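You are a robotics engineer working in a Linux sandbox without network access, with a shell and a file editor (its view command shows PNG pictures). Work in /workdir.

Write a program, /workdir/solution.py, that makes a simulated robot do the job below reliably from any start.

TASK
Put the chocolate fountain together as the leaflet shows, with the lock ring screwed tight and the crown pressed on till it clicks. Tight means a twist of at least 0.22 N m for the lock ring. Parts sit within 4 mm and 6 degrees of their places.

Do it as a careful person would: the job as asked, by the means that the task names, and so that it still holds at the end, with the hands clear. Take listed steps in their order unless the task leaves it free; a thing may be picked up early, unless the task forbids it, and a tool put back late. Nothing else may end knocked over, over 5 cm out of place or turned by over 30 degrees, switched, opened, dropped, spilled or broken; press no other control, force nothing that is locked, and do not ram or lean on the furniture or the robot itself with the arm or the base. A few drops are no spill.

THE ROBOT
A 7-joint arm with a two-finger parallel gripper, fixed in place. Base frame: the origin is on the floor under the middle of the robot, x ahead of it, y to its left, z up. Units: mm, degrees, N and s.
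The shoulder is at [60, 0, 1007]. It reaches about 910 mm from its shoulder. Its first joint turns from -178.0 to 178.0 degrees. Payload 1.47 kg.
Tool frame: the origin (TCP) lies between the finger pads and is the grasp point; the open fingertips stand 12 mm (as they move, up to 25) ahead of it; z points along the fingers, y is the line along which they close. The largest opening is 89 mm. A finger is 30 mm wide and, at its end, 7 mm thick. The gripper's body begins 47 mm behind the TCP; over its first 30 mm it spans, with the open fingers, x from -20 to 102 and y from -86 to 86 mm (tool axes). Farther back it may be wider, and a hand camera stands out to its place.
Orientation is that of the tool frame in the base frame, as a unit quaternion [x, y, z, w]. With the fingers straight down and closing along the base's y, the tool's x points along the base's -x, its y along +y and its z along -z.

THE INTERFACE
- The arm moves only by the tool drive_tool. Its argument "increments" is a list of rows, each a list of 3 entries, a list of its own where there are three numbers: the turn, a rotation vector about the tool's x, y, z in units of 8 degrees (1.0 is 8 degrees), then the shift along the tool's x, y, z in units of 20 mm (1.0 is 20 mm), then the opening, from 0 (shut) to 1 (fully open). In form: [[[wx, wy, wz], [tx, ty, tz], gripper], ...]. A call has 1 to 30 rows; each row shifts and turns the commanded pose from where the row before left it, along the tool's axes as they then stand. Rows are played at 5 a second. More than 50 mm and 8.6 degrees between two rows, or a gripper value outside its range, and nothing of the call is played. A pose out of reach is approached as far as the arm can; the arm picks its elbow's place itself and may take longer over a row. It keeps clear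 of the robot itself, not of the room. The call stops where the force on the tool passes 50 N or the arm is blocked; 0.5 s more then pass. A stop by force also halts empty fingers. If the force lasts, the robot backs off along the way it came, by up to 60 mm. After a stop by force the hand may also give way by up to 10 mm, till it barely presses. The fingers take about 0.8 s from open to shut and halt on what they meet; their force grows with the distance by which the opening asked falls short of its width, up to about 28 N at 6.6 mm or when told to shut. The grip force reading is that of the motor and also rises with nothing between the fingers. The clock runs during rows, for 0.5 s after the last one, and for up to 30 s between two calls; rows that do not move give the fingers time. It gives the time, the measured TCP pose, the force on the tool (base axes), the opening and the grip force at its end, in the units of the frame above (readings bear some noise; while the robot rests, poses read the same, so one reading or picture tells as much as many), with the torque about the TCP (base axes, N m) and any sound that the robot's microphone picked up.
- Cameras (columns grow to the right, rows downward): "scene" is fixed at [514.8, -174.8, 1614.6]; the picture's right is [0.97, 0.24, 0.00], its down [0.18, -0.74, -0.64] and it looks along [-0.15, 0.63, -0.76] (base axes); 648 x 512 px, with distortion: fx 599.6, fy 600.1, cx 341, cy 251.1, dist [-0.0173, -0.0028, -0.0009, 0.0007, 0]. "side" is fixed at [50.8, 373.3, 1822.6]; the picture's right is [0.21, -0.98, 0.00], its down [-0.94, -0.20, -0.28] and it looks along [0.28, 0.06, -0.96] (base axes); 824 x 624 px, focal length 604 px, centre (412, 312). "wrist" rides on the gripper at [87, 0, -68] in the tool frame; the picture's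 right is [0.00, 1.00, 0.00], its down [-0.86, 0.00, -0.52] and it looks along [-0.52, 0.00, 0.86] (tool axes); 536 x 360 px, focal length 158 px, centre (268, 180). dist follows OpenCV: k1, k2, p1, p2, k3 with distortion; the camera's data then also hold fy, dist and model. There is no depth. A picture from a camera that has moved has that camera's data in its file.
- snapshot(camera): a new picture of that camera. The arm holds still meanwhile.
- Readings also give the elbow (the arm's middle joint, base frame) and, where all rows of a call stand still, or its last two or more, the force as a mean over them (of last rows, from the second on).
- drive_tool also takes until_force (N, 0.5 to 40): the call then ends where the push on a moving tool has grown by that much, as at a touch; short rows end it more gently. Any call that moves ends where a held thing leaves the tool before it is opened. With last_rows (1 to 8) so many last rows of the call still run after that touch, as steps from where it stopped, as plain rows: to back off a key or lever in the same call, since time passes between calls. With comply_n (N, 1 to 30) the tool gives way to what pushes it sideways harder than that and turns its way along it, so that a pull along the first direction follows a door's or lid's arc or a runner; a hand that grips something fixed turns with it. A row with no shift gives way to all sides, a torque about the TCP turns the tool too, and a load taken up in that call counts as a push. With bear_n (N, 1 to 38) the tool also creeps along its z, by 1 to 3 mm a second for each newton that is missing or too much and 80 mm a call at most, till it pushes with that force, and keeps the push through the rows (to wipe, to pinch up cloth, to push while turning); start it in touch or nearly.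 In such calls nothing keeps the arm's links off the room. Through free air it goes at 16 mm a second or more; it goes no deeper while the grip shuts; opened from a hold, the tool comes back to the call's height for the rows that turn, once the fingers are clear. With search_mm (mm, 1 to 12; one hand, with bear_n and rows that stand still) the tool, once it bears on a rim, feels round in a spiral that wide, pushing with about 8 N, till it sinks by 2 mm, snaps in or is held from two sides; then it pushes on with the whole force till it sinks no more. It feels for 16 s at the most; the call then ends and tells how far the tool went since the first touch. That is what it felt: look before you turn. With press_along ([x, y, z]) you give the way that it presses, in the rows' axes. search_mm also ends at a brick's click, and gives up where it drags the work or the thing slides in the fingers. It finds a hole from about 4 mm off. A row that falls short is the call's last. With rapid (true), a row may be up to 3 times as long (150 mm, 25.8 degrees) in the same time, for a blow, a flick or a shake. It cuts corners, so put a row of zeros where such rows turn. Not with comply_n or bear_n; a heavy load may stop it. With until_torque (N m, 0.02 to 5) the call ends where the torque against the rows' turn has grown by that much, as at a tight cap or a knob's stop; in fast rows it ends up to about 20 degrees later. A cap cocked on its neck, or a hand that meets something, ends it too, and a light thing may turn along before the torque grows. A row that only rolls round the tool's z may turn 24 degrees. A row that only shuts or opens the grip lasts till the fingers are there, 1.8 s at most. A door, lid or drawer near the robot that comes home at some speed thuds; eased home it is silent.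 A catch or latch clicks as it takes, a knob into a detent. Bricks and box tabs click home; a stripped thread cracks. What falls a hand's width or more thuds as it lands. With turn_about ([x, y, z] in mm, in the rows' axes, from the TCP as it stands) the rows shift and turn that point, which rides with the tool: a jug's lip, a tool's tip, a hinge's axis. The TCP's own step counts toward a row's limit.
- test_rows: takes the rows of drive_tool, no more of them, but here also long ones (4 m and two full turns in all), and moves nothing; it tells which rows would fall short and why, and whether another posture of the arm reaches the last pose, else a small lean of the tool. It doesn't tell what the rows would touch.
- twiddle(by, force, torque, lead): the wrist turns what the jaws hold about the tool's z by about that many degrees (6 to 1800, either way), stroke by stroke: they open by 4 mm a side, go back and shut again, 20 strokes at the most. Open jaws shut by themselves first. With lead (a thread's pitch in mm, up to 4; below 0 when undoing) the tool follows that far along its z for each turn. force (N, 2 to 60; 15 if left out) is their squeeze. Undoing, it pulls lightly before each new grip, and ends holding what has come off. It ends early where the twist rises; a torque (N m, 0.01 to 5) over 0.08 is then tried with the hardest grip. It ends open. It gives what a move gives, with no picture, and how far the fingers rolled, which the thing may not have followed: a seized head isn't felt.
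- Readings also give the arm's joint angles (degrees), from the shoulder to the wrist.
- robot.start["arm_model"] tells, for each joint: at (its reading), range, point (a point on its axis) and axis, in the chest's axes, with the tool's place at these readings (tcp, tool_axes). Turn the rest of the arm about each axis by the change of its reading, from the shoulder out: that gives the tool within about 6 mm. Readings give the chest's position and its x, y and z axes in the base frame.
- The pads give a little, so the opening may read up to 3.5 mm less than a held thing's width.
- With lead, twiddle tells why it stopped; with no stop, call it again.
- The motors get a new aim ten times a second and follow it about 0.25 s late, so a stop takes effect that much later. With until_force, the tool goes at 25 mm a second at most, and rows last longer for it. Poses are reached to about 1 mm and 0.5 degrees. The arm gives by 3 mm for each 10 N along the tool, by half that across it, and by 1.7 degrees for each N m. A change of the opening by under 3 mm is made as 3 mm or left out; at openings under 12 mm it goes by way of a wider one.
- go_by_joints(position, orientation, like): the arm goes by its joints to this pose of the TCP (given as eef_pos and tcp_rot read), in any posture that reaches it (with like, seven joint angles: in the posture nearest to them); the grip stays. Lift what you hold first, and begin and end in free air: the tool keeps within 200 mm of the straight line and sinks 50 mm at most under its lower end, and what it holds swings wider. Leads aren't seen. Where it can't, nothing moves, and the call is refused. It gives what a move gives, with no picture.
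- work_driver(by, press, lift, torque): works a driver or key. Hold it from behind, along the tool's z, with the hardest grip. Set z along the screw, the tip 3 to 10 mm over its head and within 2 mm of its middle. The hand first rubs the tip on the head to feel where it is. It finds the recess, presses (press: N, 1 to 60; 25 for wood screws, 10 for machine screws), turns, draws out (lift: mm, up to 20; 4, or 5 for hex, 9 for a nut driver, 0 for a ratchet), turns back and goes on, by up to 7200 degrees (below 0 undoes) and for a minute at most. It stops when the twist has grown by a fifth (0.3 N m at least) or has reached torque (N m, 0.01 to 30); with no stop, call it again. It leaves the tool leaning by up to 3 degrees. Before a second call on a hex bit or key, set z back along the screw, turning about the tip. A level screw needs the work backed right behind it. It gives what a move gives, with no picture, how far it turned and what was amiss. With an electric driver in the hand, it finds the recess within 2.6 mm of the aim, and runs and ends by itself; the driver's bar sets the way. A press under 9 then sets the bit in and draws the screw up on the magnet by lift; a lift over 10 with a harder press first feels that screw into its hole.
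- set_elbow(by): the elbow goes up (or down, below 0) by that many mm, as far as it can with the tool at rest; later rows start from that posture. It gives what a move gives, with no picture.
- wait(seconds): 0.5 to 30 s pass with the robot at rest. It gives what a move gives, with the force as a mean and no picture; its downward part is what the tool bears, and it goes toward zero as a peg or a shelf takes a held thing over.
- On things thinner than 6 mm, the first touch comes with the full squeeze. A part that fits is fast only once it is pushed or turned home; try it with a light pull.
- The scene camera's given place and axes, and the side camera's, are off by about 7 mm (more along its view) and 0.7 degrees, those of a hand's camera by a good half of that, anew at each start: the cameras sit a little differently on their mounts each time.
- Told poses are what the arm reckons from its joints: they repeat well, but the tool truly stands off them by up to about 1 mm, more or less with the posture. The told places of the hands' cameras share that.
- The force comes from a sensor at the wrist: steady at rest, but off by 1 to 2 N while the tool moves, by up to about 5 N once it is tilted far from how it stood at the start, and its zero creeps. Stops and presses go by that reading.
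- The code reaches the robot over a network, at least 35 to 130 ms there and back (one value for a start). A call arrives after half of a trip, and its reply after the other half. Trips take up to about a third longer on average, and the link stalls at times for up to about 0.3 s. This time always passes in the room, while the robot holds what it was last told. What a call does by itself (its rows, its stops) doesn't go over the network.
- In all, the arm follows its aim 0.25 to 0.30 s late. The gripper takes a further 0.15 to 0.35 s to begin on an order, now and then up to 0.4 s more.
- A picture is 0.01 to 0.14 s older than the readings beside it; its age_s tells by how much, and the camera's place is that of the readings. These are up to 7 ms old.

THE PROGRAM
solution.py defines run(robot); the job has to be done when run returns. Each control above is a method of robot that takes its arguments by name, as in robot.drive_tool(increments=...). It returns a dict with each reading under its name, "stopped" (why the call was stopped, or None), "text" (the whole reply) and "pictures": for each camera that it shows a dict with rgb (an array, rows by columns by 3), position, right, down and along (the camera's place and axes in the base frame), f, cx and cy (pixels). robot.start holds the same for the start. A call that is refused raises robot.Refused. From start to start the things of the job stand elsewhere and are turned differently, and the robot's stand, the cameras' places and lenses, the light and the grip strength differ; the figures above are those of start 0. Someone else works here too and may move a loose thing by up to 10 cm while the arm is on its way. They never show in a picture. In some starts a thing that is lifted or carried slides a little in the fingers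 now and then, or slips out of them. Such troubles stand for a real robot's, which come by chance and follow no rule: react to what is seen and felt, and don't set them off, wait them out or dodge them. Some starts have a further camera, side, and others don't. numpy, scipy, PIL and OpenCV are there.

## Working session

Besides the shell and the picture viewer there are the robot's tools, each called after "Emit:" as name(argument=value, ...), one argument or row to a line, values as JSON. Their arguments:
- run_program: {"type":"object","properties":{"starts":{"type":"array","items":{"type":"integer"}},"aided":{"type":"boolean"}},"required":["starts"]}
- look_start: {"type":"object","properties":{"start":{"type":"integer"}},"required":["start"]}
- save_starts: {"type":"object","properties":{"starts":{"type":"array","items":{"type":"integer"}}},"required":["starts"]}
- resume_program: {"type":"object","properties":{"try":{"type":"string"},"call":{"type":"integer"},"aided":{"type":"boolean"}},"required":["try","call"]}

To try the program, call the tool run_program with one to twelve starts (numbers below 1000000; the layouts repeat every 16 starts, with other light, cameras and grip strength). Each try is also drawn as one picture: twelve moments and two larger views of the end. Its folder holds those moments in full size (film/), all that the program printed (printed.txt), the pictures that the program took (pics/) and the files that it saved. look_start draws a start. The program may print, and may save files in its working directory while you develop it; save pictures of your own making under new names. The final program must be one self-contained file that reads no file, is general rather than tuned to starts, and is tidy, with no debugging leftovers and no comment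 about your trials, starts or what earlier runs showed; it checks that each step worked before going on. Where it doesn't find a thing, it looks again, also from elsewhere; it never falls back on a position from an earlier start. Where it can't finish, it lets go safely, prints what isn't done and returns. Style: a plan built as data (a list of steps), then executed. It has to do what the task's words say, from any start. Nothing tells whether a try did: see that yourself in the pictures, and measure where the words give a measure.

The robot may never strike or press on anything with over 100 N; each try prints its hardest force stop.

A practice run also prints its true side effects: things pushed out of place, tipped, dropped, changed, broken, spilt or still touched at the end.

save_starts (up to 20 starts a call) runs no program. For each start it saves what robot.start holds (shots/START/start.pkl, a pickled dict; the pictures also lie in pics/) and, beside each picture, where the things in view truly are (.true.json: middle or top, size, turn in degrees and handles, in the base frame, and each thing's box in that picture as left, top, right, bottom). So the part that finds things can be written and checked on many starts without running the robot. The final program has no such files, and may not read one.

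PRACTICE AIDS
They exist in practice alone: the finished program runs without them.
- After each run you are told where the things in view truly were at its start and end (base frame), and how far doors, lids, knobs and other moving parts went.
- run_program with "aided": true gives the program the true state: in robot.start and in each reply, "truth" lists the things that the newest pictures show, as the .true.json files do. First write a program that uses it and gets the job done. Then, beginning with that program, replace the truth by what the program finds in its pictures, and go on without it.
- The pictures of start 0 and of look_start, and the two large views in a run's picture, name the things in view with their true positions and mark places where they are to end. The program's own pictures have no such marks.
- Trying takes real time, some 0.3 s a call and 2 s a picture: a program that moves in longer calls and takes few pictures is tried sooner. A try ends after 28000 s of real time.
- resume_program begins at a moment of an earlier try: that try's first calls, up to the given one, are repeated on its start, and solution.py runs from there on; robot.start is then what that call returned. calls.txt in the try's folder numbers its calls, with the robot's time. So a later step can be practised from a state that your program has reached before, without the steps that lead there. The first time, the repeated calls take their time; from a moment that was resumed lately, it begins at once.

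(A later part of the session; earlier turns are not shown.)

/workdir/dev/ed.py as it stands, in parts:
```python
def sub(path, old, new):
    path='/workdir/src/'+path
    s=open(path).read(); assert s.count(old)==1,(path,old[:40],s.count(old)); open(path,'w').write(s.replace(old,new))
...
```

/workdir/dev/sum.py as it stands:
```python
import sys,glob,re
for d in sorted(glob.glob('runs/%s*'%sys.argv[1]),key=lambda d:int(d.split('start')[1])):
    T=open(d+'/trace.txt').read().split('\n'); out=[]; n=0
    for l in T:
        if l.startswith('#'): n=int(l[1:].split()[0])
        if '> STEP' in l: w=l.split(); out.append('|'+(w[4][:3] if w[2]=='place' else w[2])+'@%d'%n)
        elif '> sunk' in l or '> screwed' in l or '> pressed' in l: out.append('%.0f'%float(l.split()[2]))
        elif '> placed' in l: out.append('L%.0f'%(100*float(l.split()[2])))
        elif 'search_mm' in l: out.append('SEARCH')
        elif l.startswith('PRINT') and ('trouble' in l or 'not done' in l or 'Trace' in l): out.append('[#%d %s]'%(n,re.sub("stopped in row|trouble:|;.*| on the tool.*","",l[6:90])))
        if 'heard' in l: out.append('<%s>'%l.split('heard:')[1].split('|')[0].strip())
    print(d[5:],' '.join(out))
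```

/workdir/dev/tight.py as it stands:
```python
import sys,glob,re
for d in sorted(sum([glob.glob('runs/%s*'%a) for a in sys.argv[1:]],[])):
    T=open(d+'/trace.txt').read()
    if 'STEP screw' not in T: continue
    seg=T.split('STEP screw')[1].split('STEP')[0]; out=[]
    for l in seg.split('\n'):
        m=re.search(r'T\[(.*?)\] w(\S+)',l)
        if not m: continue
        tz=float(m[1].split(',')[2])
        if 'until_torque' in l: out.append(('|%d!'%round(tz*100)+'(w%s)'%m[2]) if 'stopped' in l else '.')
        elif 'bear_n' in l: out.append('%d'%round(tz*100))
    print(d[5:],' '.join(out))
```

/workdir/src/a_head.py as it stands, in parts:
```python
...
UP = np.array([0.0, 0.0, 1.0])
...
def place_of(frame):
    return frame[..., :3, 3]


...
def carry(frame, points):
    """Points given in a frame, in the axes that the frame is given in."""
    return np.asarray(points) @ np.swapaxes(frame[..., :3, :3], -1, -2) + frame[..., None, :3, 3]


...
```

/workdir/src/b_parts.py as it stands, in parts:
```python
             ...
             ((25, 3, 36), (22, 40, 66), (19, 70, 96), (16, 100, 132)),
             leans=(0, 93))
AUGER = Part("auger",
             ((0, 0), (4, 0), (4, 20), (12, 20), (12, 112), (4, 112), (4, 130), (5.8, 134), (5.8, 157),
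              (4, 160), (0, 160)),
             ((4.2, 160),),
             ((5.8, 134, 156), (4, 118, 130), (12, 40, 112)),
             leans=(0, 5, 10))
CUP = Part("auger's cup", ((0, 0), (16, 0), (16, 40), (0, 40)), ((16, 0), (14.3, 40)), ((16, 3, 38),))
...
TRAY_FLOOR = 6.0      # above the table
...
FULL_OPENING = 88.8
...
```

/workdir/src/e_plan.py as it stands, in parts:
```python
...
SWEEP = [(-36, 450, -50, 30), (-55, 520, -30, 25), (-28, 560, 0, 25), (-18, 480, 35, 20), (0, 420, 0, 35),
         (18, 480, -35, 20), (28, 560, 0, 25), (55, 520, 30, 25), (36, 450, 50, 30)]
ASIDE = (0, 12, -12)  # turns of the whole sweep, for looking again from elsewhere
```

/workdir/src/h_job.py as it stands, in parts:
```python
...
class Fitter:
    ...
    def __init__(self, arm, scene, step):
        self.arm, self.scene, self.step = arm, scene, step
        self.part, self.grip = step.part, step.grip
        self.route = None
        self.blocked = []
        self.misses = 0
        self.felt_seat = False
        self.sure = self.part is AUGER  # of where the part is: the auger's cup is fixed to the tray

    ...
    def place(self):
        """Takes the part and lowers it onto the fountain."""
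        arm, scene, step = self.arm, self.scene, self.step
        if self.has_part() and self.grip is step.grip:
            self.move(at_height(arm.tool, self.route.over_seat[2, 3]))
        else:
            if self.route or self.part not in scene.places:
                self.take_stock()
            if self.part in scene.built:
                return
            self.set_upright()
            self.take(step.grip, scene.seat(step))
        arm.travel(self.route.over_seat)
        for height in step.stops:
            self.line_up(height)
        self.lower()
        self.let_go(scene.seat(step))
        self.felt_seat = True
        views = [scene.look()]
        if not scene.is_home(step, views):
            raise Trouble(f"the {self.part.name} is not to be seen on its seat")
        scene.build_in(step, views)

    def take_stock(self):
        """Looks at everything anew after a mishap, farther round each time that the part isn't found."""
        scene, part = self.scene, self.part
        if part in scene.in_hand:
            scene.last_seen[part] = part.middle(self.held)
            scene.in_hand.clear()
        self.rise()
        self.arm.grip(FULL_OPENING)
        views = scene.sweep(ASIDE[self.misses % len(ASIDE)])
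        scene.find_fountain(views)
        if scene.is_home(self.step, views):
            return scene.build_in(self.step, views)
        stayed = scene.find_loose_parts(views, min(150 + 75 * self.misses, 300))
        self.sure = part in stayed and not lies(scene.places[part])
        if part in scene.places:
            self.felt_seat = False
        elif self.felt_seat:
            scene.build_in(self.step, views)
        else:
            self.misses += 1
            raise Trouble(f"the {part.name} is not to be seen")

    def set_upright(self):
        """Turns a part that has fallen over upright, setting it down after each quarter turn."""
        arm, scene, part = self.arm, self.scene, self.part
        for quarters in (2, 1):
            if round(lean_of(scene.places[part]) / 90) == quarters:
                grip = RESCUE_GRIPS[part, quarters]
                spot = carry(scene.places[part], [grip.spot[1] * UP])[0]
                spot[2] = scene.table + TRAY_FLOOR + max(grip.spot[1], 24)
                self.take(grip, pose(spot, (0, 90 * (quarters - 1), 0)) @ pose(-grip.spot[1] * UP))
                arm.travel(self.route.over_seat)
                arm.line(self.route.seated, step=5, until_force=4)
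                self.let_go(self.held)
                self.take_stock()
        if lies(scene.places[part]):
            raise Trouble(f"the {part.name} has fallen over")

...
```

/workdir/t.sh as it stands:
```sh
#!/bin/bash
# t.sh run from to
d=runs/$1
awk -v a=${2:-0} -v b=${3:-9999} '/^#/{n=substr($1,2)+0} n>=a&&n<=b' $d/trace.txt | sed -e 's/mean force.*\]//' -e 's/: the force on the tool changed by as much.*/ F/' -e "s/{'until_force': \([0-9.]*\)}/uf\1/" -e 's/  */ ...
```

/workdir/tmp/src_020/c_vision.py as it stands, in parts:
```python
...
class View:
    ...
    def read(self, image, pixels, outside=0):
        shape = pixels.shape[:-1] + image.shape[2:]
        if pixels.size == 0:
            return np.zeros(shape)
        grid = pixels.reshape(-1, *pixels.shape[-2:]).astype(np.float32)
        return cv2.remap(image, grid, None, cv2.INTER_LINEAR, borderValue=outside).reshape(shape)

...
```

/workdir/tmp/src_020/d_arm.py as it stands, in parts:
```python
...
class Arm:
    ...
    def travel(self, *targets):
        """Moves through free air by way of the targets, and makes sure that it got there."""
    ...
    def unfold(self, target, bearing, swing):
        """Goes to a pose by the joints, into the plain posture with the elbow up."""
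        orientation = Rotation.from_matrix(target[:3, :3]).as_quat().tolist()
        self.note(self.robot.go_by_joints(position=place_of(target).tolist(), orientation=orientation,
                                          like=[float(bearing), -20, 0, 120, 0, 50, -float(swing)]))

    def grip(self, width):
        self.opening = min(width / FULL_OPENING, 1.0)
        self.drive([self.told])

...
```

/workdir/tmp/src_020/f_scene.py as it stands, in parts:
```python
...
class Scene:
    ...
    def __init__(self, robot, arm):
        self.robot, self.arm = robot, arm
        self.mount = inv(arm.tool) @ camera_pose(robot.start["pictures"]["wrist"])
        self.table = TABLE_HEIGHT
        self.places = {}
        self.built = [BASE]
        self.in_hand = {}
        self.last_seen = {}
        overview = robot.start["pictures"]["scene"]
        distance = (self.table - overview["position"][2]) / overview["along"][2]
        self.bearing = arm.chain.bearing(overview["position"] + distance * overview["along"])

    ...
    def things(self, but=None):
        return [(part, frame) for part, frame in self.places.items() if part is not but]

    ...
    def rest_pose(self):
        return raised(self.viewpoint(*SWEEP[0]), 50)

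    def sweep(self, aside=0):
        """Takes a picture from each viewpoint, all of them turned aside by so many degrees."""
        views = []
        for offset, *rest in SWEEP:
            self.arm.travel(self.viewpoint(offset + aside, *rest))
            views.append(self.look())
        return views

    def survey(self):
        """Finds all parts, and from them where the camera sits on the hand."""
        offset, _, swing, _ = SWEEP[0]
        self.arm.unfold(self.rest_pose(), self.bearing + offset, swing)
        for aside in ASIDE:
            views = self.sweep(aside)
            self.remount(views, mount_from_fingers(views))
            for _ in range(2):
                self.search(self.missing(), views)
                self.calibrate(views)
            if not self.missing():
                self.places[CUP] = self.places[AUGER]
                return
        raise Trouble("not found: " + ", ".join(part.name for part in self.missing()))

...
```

```bash
cd /workdir && python3 dev/sum.py 023; for s in 12 3 5; do echo == $s; W=170 ./t.sh 023_start$s 105 300 | grep -E "near|upright|route tower|trouble|SABOT|again tower" | head -28; done
```

```text
023_start3 |bas@19 1 L64 |loc@43 -0 L49 |screw@67 0 |tow@106 [#123  sabotage tower] L0 L0 0 L46 |aug@203 -0 L36 |lar@228 -1 L52 |med@255 0 L31 |sma@282 0 L32 |cro@306 -0 L35 |press@330 1 1 <snap> 0
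023_start5 |bas@19 1 L56 |loc@43 0 L50 |screw@67 0 |tow@106 [#123  sabotage tower] L0 L0 [#178  the tower is out of reach] L0 [#197  the tower is out of reach] L0 [#216  the tower is out of reach] L0 [#235  the tower is out of reach] L0 [#254  the tower is out of reach] L0 [#273  the tower is out of reach] L0 [#292  the tower is out of reach] [#293 not done: place the tower, place the auger, place the large tier, place the medium t]
023_start12 |bas@19 2 L60 |loc@43 [#49  the lock ring is not where it was] L8 -0 L54 |screw@93 0 |tow@133 [#143   5: the held thing left the tool] L0 [#180  sabotage tower] L0 L0 -1 L42 |aug@259 0 L21 |lar@284 <thud> [#296   9: the held thing left the tool] L6 -1 L62 |med@342 <thud> [#354   7: the held thing left the tool] L0 0 L28 |sma@401 0 L25 |cro@425 -0 L31 |press@449 1 2 1 <snap> 1
== 12
 > route tower 0 77.66 25.0 1.12 [-10. -6. 2. 123. 0. 62. -25.]
 > again tower 0.35 1.47 [324.1 347.93 761.46]
 > again tower 0.39 0.53 [323.8 348.14 761.46]
 > again tower 0.36 0.58 [324.07 348.09 761.46]
PRINT trouble: stopped in row 5: the held thing left the tool; the commanded pose is now the measured one
 > near tower 0.28 (array([326.6,346.5,826.8]),np.float64(0.2))
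 > upright 0.29
 > near auger 0.21 (array([555.7,-268.5,842. ]),np.float64(0.6))
 > route tower 0 127.45 75.0 1.01 [-41. -7. 31. 123. 4. 62. -78.]
 > again tower 0.53 1.09 [326.94 346.45 758.2 ]
 > again tower 0.49 0.5 [326.92 346.09 758.21]
 > again tower 0.4 1.08 [326.96 345.99 758.22]
 > SABOTAGE tower
PRINT trouble: sabotage tower
 > near tower 0.21 (array([468. ,334.5,782.6]),np.float64(94.9))
 > upright 0.0
 > near auger 0.24 (array([555. ,-270.1,842. ]),np.float64(0.7))
 > upright 0.21
 > route tower 0 331.34 -90.0 5.6 [-116. -48. 121. 99. 79. 112. 33.]
 > again tower 0.28 0.49 [526.91 303.36 788.35]
 > again tower 0.45 0.74 [526.94 302.74 788.36]
 > again tower 0.44 0.33 [527.2 302.75 788.38]
 > again tower 0.37 2.97 [420.45 359.97 761.45]
 > route tower 0 169.95 100.0 1.42 [-37. -6. 28. 123. 3. 62. -103.]
 > again tower 0.49 2.11 [420.16 360.57 761.44]
 > again tower 0.51 1.77 [419.27 361.13 761.43]
 > again tower 0.56 0.96 [418.81 361.46 761.4 ]
PRINT trouble: stopped in row 9: the held thing left the tool; the commanded pose is now the measured one
== 3
 > route tower 0 115.65 25.0 1.09 [1. 2. 46. 115. -2. 63. -23.]
 > again tower 0.28 0.78 [54.26 471.73 761.2 ]
 > again tower 0.44 1.35 [54.46 471.73 761.2 ]
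 > again tower 0.38 0.58 [54.31 471.98 761.19]
 > SABOTAGE tower
PRINT trouble: sabotage tower
 > near tower 0.25 (array([186.8,532.9,783.6]),np.float64(94.2))
 > upright 0.0
 > route tower 3 -138.23 90.0 6.01 [16. 54. 50. 98. 31. 77. -125.]
 > again tower 0.32 2.34 [246.42 563.6 788.57]
 > again tower 0.27 1.42 [246.5 563.32 788.57]
 > again tower 0.33 2.44 [246.36 563.65 788.58]
 > again tower 0.35 0.52 [141.75 509.9 761.43]
 > route tower 0 230.87 100.0 1.33 [5. 2. 41. 115. -2. 63. -99.]
 > again tower 0.5 0.86 [141.88 510.09 761.43]
 > again tower 0.42 0.84 [141.95 510.31 761.43]
 > again tower 0.46 0.86 [142.01 510.15 761.42]
== 5
 > route tower 0 140.16 50.0 1.26 [14. 6. 32. 111. -4. 64. -47.]
 > again tower 0.35 0.52 [58.63 568.07 761.4 ]
 > again tower 0.41 0.83 [58.69 568.32 761.4 ]
 > again tower 0.4 0.28 [58.76 568.12 761.4 ]
 > SABOTAGE tower
PRINT trouble: sabotage tower
 > near tower 0.25 (array([180.7,669.2,784.1]),np.float64(95.4))
 > upright 0.0
 > route tower 3 179.73 15.0 9.22 [18. 88. 80. 126. 8. -45. -92.]
 > again tower 0.32 1.41 [246.4 679.97 790.38]
 > again tower 0.38 1.08 [246.47 680.02 790.38]
 > again tower 0.46 2.63 [246.4 680.11 790.35]
 > again tower 0.01 10.1 [131.47 665.08 770.02]
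 > near tower 0.17 (array([149. ,654.3,826.7]),np.float64(0.2))
 > route tower 3 82.21 75.0 390.5 [-3. 91. 123. 83. 104. -98. -214.]
 > route tower 3 57.21 50.0 435.95 [-13. 86. 118. 101. 102. -86. -183.]
 > route tower 3 57.21 -25.0 450.91 [-6. 60. 99. 113. 91. -87. -88.]
 > route tower 3 57.21 -50.0 476.05 [7. 57. 89. 101. 95. -94. -68.]
 > route tower 3 107.21 -75.0 492.07 [20. 79. 101. 83. 76. -122. -54.]
 > route tower 3 107.21 25.0 503.47 [-13. 87. 119. 113. 88. -90. -149.]
 > route tower 3 57.21 75.0 505.58 [-5. 88. 119. 83. 108. -95. -215.]
 > route tower 3 82.21 -100.0 506.49 [61. 77. 68. -5. 80. -114. -78.]
 > route tower 3 82.21 -75.0 518.22 [77. 74. 80. -30. 61. -99. -112.]
 > route tower 3 107.21 50.0 538.5 [-10. 92. 123. 101. 96. -92. -182.]
 > route tower 3 57.21 -100.0 602.18 [31. 68. 77. 59. 96. -115. -41.]
 > route tower 3 107.21 75.0 624.13 [-2. 93. 126. 83. 101. -101. -213.]
 > route tower 3 107.21 -100.0 640.51 [61. 76. 73. -5. 75. -114. -78.]
 > route tower 3 57.21 -75.0 661.92 [75. 78. 66. -30. 76. -102. -113.]
```

View /workdir/runs/023_start5/film.png

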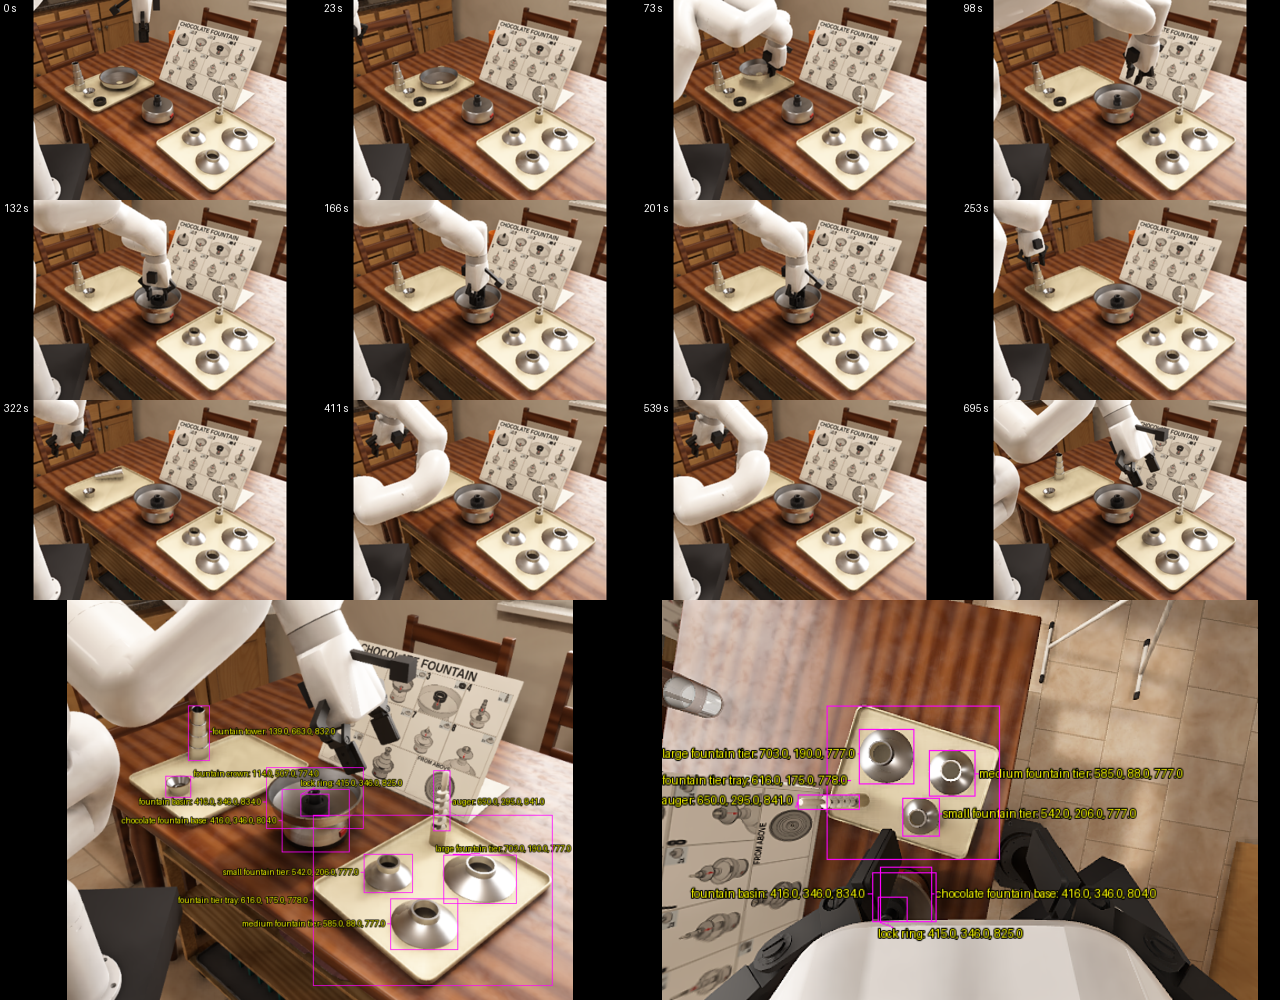

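```bash
cd /workdir && cp -r src tmp/src_023 && cat > tmp/e.py <<'EOF'
exec(open('dev/ed.py').read())
sub('f_scene.py', '''        self.last_seen = {}
''', '''        self.first_seen = {}
        self.last_seen = {}
''')
sub('f_scene.py', '''    def sweep(self, aside=0):
''', '''    def unfold_arm(self):
        offset, _, swing, _ = SWEEP[0]
        self.arm.unfold(self.rest_pose(), self.bearing + offset, swing)

    def sweep(self, aside=0):
''')
sub('f_scene.py', '''        offset, _, swing, _ = SWEEP[0]
        self.arm.unfold(self.rest_pose(), self.bearing + offset, swing)
        for aside in ASIDE:
''', '''        self.unfold_arm()
        for aside in ASIDE:
''')
sub('f_scene.py', '''                self.places[CUP] = self.places[AUGER]
''', '''                self.places[CUP] = self.places[AUGER]
                self.first_seen = {part: place_of(frame) for part, frame in self.things()}
''')
sub('h_job.py', '''        self.route = None
        self.blocked = []
''', '''        self.route = None
        self.begun = False
        self.blocked = []
''')
sub('h_job.py', '''            if self.route or self.part not in scene.places:
                self.take_stock()
''', '''            if self.begun or self.part not in scene.places:
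                self.take_stock()
            self.begun = True
''')
sub('h_job.py', '''        self.arm.grip(FULL_OPENING)
        views =''', '''        self.arm.grip(FULL_OPENING)
        self.arm.travel(scene.rest_pose())
        scene.unfold_arm()
        views =''')
sub('h_job.py', '''                spot = carry(scene.places[part], [grip.spot[1] * UP])[0]
                spot[2] = scene.table + TRAY_FLOOR + max(grip.spot[1], 24)
''', '''                spot = scene.first_seen[part] + max(grip.spot[1], 24) * UP
''')
sub('b_parts.py', "leans=(0, 93))", "leans=(0, 8, 93))")
EOF
python3 tmp/e.py; ./sab.sh tmp/s1.py
```

```text
(no output)
```

Emit:
run_program(
  starts=[5,7,9,14],
  aided=true,
)

```text
start 5: the program ran to its end; ended at 749 s after 376 calls; force stops 0; side effects: none; picture: runs/024_start5/film.png
truly, at the start (base frame, mm): chocolate fountain base middle [416.0, 346.0, 804.0], turned 56.0 degrees; fountain basin middle [235.0, 619.0, 782.0], turned -47.0 degrees; fountain tower middle [58.0, 568.0, 828.0], turned -47.0 degrees; auger middle [650.0, 295.0, 841.0], turned -53.0 degrees; large fountain tier middle [703.0, 190.0, 777.0], turned -53.0 degrees; medium fountain tier middle [585.0, 88.0, 777.0], turned -53.0 degrees; small fountain tier middle [542.0, 206.0, 777.0], turned -53.0 degrees; lock ring middle [169.0, 447.0, 769.0], turned -47.0 degrees; fountain crown middle [114.0, 507.0, 774.0], turned -47.0 degrees; chocolate fountain leaflet middle [643.0, 573.0, 888.0], turned -45.0 degrees; fountain basin tray middle [195.0, 582.0, 763.0], turned -47.0 degrees
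truly, at the end (base frame, mm): chocolate fountain base middle [415.0, 346.0, 804.0], turned 53.0 degrees; fountain basin middle [416.0, 346.0, 834.0], turned -58.0 degrees; fountain tower middle [416.0, 347.0, 900.0], turned -57.0 degrees; auger middle [416.0, 347.0, 917.0], turned -38.0 degrees; large fountain tier middle [416.0, 347.0, 869.0], turned 5.0 degrees; medium fountain tier middle [416.0, 347.0, 901.0], turned -14.0 degrees; small fountain tier middle [416.0, 346.0, 933.0], turned -32.0 degrees; lock ring middle [415.0, 347.0, 825.0], turned -85.0 degrees; fountain crown middle [416.0, 347.0, 970.0], turned -87.0 degrees; fountain tier tray middle [616.0, 175.0, 778.0], turned -53.0 degrees
truly, parts that move: pink bakery box left front ear turns from 90 (shut) to 0 (open) degrees: -0 at the start, -0 to -0 on the way, -0 at the end; pink bakery box front wall turns from 90 (shut) to 0 (open) degrees: 0 at the start, 0 to 0 on the way, 0 at the end; pink bakery box right front ear turns from 90 (shut) to 0 (open) degrees: -0 at the start, -0 to -0 on the way, -0 at the end
trouble: the lock ring is not where it was
lock ring tightened with 0.46 N m
trouble: sabotage tower
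the crown clicked
the fountain is put together

start 7: the program ran to its end; ended at 681 s after 338 calls; force stops 0; side effects: none; picture: runs/024_start7/film.png
truly, at the start (base frame, mm): chocolate fountain base middle [391.0, 263.0, 804.0], turned -169.0 degrees; fountain basin middle [217.0, 553.0, 782.0], turned -48.0 degrees; fountain tower middle [39.0, 503.0, 828.0], turned -48.0 degrees; auger middle [606.0, 223.0, 841.0], turned -46.0 degrees; large fountain tier middle [670.0, 125.0, 777.0], turned -46.0 degrees; medium fountain tier middle [566.0, 9.0, 777.0], turned -46.0 degrees; small fountain tier middle [509.0, 121.0, 777.0], turned -46.0 degrees; lock ring middle [150.0, 381.0, 769.0], turned -48.0 degrees; fountain crown middle [94.0, 442.0, 774.0], turned -48.0 degrees; fountain tier tray middle [586.0, 99.0, 778.0], turned -46.0 degrees
truly, at the end (base frame, mm): chocolate fountain base middle [391.0, 263.0, 804.0], turned -170.0 degrees; fountain basin middle [392.0, 263.0, 834.0], turned -35.0 degrees; fountain tower middle [160.0, 570.0, 783.0], turned 164.0 degrees; auger middle [606.0, 223.0, 841.0], turned -46.0 degrees; large fountain tier middle [670.0, 125.0, 777.0], turned -46.0 degrees; medium fountain tier middle [566.0, 9.0, 777.0], turned -46.0 degrees; small fountain tier middle [509.0, 121.0, 777.0], turned -46.0 degrees; lock ring middle [391.0, 263.0, 825.0], turned -64.0 degrees; fountain crown middle [94.0, 442.0, 774.0], turned -48.0 degrees; fountain tier tray middle [586.0, 99.0, 778.0], turned -46.0 degrees
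lock ring tightened with 0.65 N m
trouble: the tower is not where it was
trouble: sabotage tower
trouble: the tower is out of reach
trouble: the tower is not to be seen
trouble: the tower is not to be seen
trouble: the tower is out of reach
trouble: the tower is out of reach
trouble: the tower is out of reach
not done: place the tower, place the auger, place the large tier, place the medium tier, place the small tier, place the crown, press the crown

start 9: the program ran to its end; ended at 670 s after 345 calls; force stops 0; side effects: none; picture: runs/024_start9/film.png
truly, at the start (base frame, mm): chocolate fountain base middle [378.0, 465.0, 804.0], turned 0.0 degrees; fountain basin middle [215.0, 632.0, 782.0], turned -157.0 degrees; fountain tower middle [17.0, 602.0, 828.0], turned -44.0 degrees; auger middle [539.0, 367.0, 841.0], turned -47.0 degrees; large fountain tier middle [601.0, 268.0, 777.0], turned -47.0 degrees; medium fountain tier middle [494.0, 154.0, 777.0], turned -47.0 degrees; small fountain tier middle [440.0, 267.0, 777.0], turned -47.0 degrees; lock ring middle [136.0, 489.0, 769.0], turned -44.0 degrees; fountain crown middle [76.0, 546.0, 774.0], turned -44.0 degrees; fountain tier tray middle [517.0, 244.0, 778.0], turned -47.0 degrees
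truly, at the end (base frame, mm): chocolate fountain base middle [377.0, 466.0, 804.0], turned -2.0 degrees; fountain basin middle [378.0, 467.0, 834.0], turned 155.0 degrees; fountain tower middle [377.0, 467.0, 900.0], turned 164.0 degrees; auger middle [377.0, 467.0, 917.0], turned -29.0 degrees; large fountain tier middle [378.0, 467.0, 869.0], turned -18.0 degrees; medium fountain tier middle [378.0, 467.0, 901.0], turned -25.0 degrees; small fountain tier middle [378.0, 467.0, 933.0], turned -41.0 degrees; lock ring middle [377.0, 466.0, 825.0], turned -77.0 degrees; fountain crown middle [377.0, 467.0, 970.0], turned -75.0 degrees; fountain tier tray middle [517.0, 244.0, 778.0], turned -47.0 degrees
lock ring tightened with 0.38 N m
trouble: sabotage tower
the crown clicked
the fountain is put together

start 14: the program ran to its end; ended at 685 s after 346 calls; force stops 0; side effects: none; picture: runs/024_start14/film.png
truly, at the start (base frame, mm): chocolate fountain base middle [378.0, 461.0, 804.0], turned -80.0 degrees; fountain basin middle [169.0, 684.0, 782.0], turned -55.0 degrees; fountain tower middle [-13.0, 658.0, 828.0], turned -55.0 degrees; auger middle [556.0, 357.0, 841.0], turned -43.0 degrees; large fountain tier middle [625.0, 262.0, 777.0], turned -43.0 degrees; medium fountain tier middle [525.0, 142.0, 777.0], turned -43.0 degrees; small fountain tier middle [464.0, 252.0, 777.0], turned -43.0 degrees; lock ring middle [80.0, 522.0, 769.0], turned -55.0 degrees; fountain crown middle [33.0, 590.0, 774.0], turned -55.0 degrees; fountain tier tray middle [542.0, 233.0, 778.0], turned -43.0 degrees
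truly, at the end (base frame, mm): chocolate fountain base middle [378.0, 461.0, 804.0], turned -82.0 degrees; fountain basin middle [378.0, 461.0, 834.0], turned -108.0 degrees; fountain tower middle [378.0, 461.0, 900.0], turned 175.0 degrees; auger middle [378.0, 460.0, 917.0], turned -23.0 degrees; large fountain tier middle [378.0, 461.0, 869.0], turned 2.0 degrees; medium fountain tier middle [378.0, 461.0, 901.0], turned -20.0 degrees; small fountain tier middle [378.0, 461.0, 933.0], turned -35.0 degrees; lock ring middle [378.0, 461.0, 825.0], turned -96.0 degrees; fountain crown middle [378.0, 461.0, 970.0], turned -93.0 degrees; fountain tier tray middle [542.0, 233.0, 778.0], turned -43.0 degrees
lock ring tightened with 0.51 N m
trouble: sabotage tower
the crown clicked
the fountain is put together
```

```bash
cd /workdir && python3 dev/sum.py 024; for s in 7; do echo == $s; W=170 ./t.sh 024_start$s 135 300 | grep -E "near|search|upright|route tower|trouble|SABOT|again tower" | awk '/route/{c++; if(c>3) next} !/route/{c=0} {print}' | head -40; done; python3 dev/tight.py 024;python3 dev/tight.py 023
```

```text
024_start5 |bas@19 2 L56 |loc@43 [#49  the lock ring is not where it was] L11 -0 L50 |screw@95 -0 |tow@135 [#152  sabotage tower] L1 L0 -1 L37 |aug@235 1 L37 |lar@260 -1 L48 |med@287 -0 L28 |sma@314 0 L35 |cro@338 7 SEARCH -1 L34 |press@365 2 2 2 <snap> 0
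024_start7 |bas@19 2 L52 |loc@43 -1 L45 |screw@67 0 |tow@108 [#112  the tower is not where it was] L0 [#150  sabotage tower] L0 [#187  the tower is out of reach] L0 [#208  the tower is not to be seen] L0 [#229  the tower is not to be seen] L0 [#265  the tower is out of reach] L0 [#301  the tower is out of reach] L0 [#337  the tower is out of reach] [#338 not done: place the tower, place the auger, place the large tier, place the medium t]
024_start9 |bas@19 0 L67 |loc@43 -0 L50 |screw@67 -0 |tow@107 [#124  sabotage tower] L0 L0 1 L43 |aug@207 0 L30 |lar@232 0 L48 |med@259 1 L26 |sma@286 1 L21 |cro@310 0 L29 |press@334 2 2 2 <snap> -1
024_start14 |bas@19 15 SEARCH 1 L70 |loc@46 0 L55 |screw@70 0 |tow@108 [#125  sabotage tower] L0 L0 -2 L37 |aug@209 0 L43 |lar@234 -0 L52 |med@261 0 L34 |sma@288 1 L33 |cro@312 -0 L35 |press@336 2 2 <snap> -1
== 7
 > again tower 0.36 1.28 [38.13 502.7 759.92]
 > again tower 0.35 1.36 [38.49 502.84 759.92]
 > again tower 0.45 2.2 [39.24 502.93 759.93]
 > SABOTAGE tower
PRINT trouble: sabotage tower
 > near tower 0.21 (array([161.3,570.6,781.8]),np.float64(93.7))
 > search tower 0.17 [-100.16 170.78 760. ]
 > route tower 0 83.15 0.0 6.67 [-10. -12. 46. 126. 10. 63. -8.]
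 > route tower 0 83.15 25.0 6.67 [0. -11. 36. 126. 7. 62. -31.]
 > route tower 0 83.15 -25.0 6.71 [-22. -16. 56. 126. 15. 64. 13.]
PRINT trouble: the tower is out of reach
 > again tower 0.15 1.85 [-100.05 170.64 759.92]
 > near tower 0.17 (array([-95.7,168.9,826.9]),np.float64(5.4))
 > search tower 0.15 [-99.96 170.48 759.91]
PRINT trouble: the tower is not to be seen
 > near tower 0.19 (array([-94.6,170.8,826.9]),np.float64(6.6))
 > search tower 0.15 [-100.4 169.58 759.77]
PRINT trouble: the tower is not to be seen
 > near tower 0.19 (array([-82.6,177.7,822.1]),np.float64(5.8))
 > search tower 0.17 [-101.61 170.75 759.91]
 > route tower 0 108.41 25.0 6.46 [-9. -12. 45. 126. 10. 63. -33.]
 > route tower 0 108.41 50.0 6.47 [1. -11. 36. 127. 7. 62. -56.]
 > route tower 0 108.41 0.0 6.5 [-21. -16. 55. 126. 14. 64. -12.]
PRINT trouble: the tower is out of reach
 > again tower 0.19 1.16 [-101.47 170.41 759.92]
 > near tower 0.18 (array([-102.2,164.3,826.4]),np.float64(5.2))
 > search tower 0.19 [-101.11 169.73 760.19]
 > route tower 0 108.49 25.0 6.63 [-11. -13. 46. 126. 10. 63. -33.]
 > route tower 0 108.49 50.0 6.63 [-1. -11. 37. 127. 7. 62. -56.]
 > route tower 0 108.49 0.0 6.67 [-23. -16. 57. 126. 15. 64. -12.]
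024_start14 . . . . . . . |-28!(w52.8) 56 51
024_start5 . . . . . . . |-2!(w52.4) -2 14 44 47
024_start7 . . . . . . . |3!(w52.5) -3 -2 23 40 65
024_start9 . . . . . . . |-12!(w52.4) 15 31 49 38
023_start12 . . . . . . . |-12!(w52.4) 5 31 49 50
023_start3 . . . . . . . |-41!(w53.5) 35 63 46
023_start5 . . . . . . . |-11!(w52.4) 18 45 59
```

```bash
cd /workdir && cat dev/bench_round.py; cat dev/off.py; cat dev/rec.py; nproc
```

```text
exec(open('/workdir/dev/off.py').read())
import re
def rounds(runs):
    for path in sorted(sum([glob.glob(f'runs/{r}*') for r in runs],[])):
        sc,sh=calibrated(path); places=dict(sc.places); cur=[]; k=0
        for s in sh[9:]:
            for p,f in s['truth'].items():
                if norm(place_of(f-places[p]))>3: places[p]=f
            cur=cur+[s] if s['w']>86 else []
            if len(cur)==9:
                sc.places=dict(places); sc.in_hand={}; sc.last_seen={}
                sc.built=[p for p in PARTS if norm(place_of(places[p]-places[BASE])[:2])<5]
                k+=1
                if k<=2: yield path,cur[0]['i'],sc,[c['view'] for c in cur]
                cur=[]
if __name__=='__main__':
  for path,n,sc,views in rounds(sys.argv[1:]):
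    out=[]
    for step in PLAN:
        if step.action!='place' : continue
        if step.part is RING and TOWER in sc.built: continue
        seat=pose((*sc.places[BASE][:2,3],sc.places[BASE][2,3]+step.seat))
        f,s=find(step.part,views,[seat],3,sc.things())
        out.append(f"{step.part.name[:3]}{'+' if step.part in sc.built else '-'}{s:.2f}")
    print(path[5:],n,' '.join(out))
import os; os.environ['OPENBLAS_NUM_THREADS']='1'; os.environ['OMP_NUM_THREADS']='1'
import sys,pickle,glob,time
src=''.join(open(f).read() for f in sorted(glob.glob('/workdir/src/[a-z]_*.py')))
exec(compile(src,'sol','exec'))
np.set_printoptions(suppress=True,linewidth=200,precision=2)
def dbg(*a): pass
NAMES={'chocolate fountain base':BASE,'fountain basin':BASIN,'fountain tower':TOWER,'auger':AUGER,'large fountain tier':LARGE_TIER,'medium fountain tier':MEDIUM_TIER,'small fountain tier':SMALL_TIER,'lock ring':RING,'fountain crown':CROWN}
def truth_of(r): return {NAMES[t['name']]:pose([*t['centre'][:2],t['foot_top_z'][0]]) for t in r.get('truth',[]) if t['name'] in NAMES}
def load(path):
    L=pickle.load(open(path+'/log.pkl','rb')); st=L[0][2]
    told=inv(pose(st['eef_pos'],Rotation.from_quat(st['tcp_rot']).as_rotvec(degrees=True)))@camera_pose(st['pictures']['wrist'])
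    out=[];w=st['width'];last=st
    for i,(n,k,r) in enumerate(L):
        if 'width' in r: w=r['width'];last=r
        if n=='snapshot' and k['camera']=='wrist':
            p=r['pictures']['wrist']; out.append(dict(i=i,pic=p,tool=pose(last['eef_pos'],Rotation.from_quat(last['tcp_rot']).as_rotvec(degrees=True)),w=w,truth=truth_of(r),last=last))
    return st,told,out
def overlay(view,things,z=3,box=None,col=(0,255,0)):
    im=cv2.resize(view.rgb[:,:,::-1],None,fx=z,fy=z,interpolation=cv2.INTER_CUBIC)
    for part,fr in things:
        P,W=view.edges_of(part,fr,things)
        for u,v in (view.pixels(carry(inv(view.camera)@fr,P))+.5)*z-.5: cv2.circle(im,(int(u*16),int(v*16)),14,col,-1,cv2.LINE_AA,4)
    if box: im=im[box[1]*z:box[3]*z,box[0]*z:box[2]*z]
    return im
def calibrated(path,n=None):
    n=n or (5 if int(path.split('/')[-1][:3])<7 else 9)
    st,told,sh=load(path)
    vs=[View(s['pic'],s['tool'],told,s['w']) for s in sh[:n]]
    sc=Scene.__new__(Scene); sc.mount=told; sc.table=755.; sc.places=truth_of(st); sc.built=[BASE]
    for s in sh[:n]: sc.places={**s['truth'],**sc.places}
    cf='/workdir/tmp/cal_'+path.split('/')[-1]+'.pkl'
    try:
        sc.mount,pl,sc.table=pickle.load(open(cf,'rb')); sc.places={p:pl[p.name] for p in PARTS if p.name in pl}
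    except FileNotFoundError:
        sc.remount(vs,mount_from_fingers(vs))
        if not sc.places:
            sc.arm=type('A',(),dict(chain=Chain(st))); sc.bearing=sc.arm.chain.bearing(place_of(sh[2]['tool'])); sc.search(PARTS,vs)
        sc.calibrate(vs); sc.calibrate(vs)
        pickle.dump((sc.mount,{p.name:f for p,f in sc.places.items()},sc.table),open(cf,'wb'))
    for s in sh: s['view']=View(s['pic'],s['tool'],sc.mount,s['w'])
    return sc,sh
def crop(v,part,fr,things,half=40,z=4,draw=True):
    c=v.pixels(carry(inv(v.camera)@fr,[part.height/2*UP]))[0].round().astype(int)
    im=overlay(v,things if draw else [],z)
    im=cv2.copyMakeBorder(im,*[600*z]*4,cv2.BORDER_CONSTANT)
    c=np.clip(c,-400,900)+600
    return im[(c[1]-half)*z:(c[1]+half)*z,(c[0]-half)*z:(c[0]+half)*z]


# ------------------------------------------------------------ development recorder
import pickle as _pickle, traceback as _tb
_run = run
LOG = []


class _Recorder:
    def __init__(self, robot):
        self._robot, self.start, self.Refused = robot, robot.start, robot.Refused
        self.n = 0; self.seen = {}
        LOG.append(("start", {}, robot.start))

    def __getattr__(self, name):
        def call(**kw):
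            reply = getattr(self._robot, name)(**kw)
            self.n += 1
            LOG.append((name, kw, reply))
            if "eef_pos" in reply:
                known = ("t", "eef_pos", "tcp_rot", "ft_force", "wrist_torque", "width", "grasp_force", "joint angles", "elbow", "chest position", "chest axes", "joints allow", "mean force")
                extra = [l for l in reply["text"].split("\n") if not l.startswith(tuple(k + ":" for k in known) + ("joints allow",))]
                opts = {k: v for k, v in kw.items() if k not in ("increments", "position", "orientation", "like", "press_along")}
                _trace.write("#%d %s n%d %s t%.1f p%s F%s T%s w%s g%s %s\n" % (self.n, name[:5], len(kw.get("increments", [])), opts or "", reply["t"], reply["eef_pos"], reply["ft_force"], reply["wrist_torque"], reply["width"], reply["grasp_force"], " | ".join(extra)))
            else:
                new = {t["name"]: (t["centre"][:2], t["foot_top_z"][0], t["yaw"], t["tilt"]) for t in reply.get("truth", []) if "foot_top_z" in t and "yaw" in t}
                ch = {k.replace("fountain", "").replace("chocolate", "").strip(): v for k, v in new.items() if k in self.seen and self.seen[k] != v}
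                self.seen.update(new)
                _trace.write("#%d %s %s %s\n" % (self.n, name[:4], reply["text"][:200].replace("taken", ""), ch or ""))
            return reply
        return call


def dbg(*a):
    _trace.write("   > " + " ".join(str(np.round(x, 2)) if isinstance(x, (np.ndarray, float)) else str(x) for x in a) + "\n")


_print = print


def print(*a):
    _print(*a)
    _trace.write("PRINT " + " ".join(map(str, a)) + "\n")


def run(robot):
    global _trace
    _trace = open("trace.txt", "w")
    np.set_printoptions(suppress=True, linewidth=200)
    try:
        _run(_Recorder(robot))
    except Exception:
        print(_tb.format_exc())
    finally:
        _trace.close()
        _pickle.dump(LOG, open("log.pkl", "wb"))
2
```

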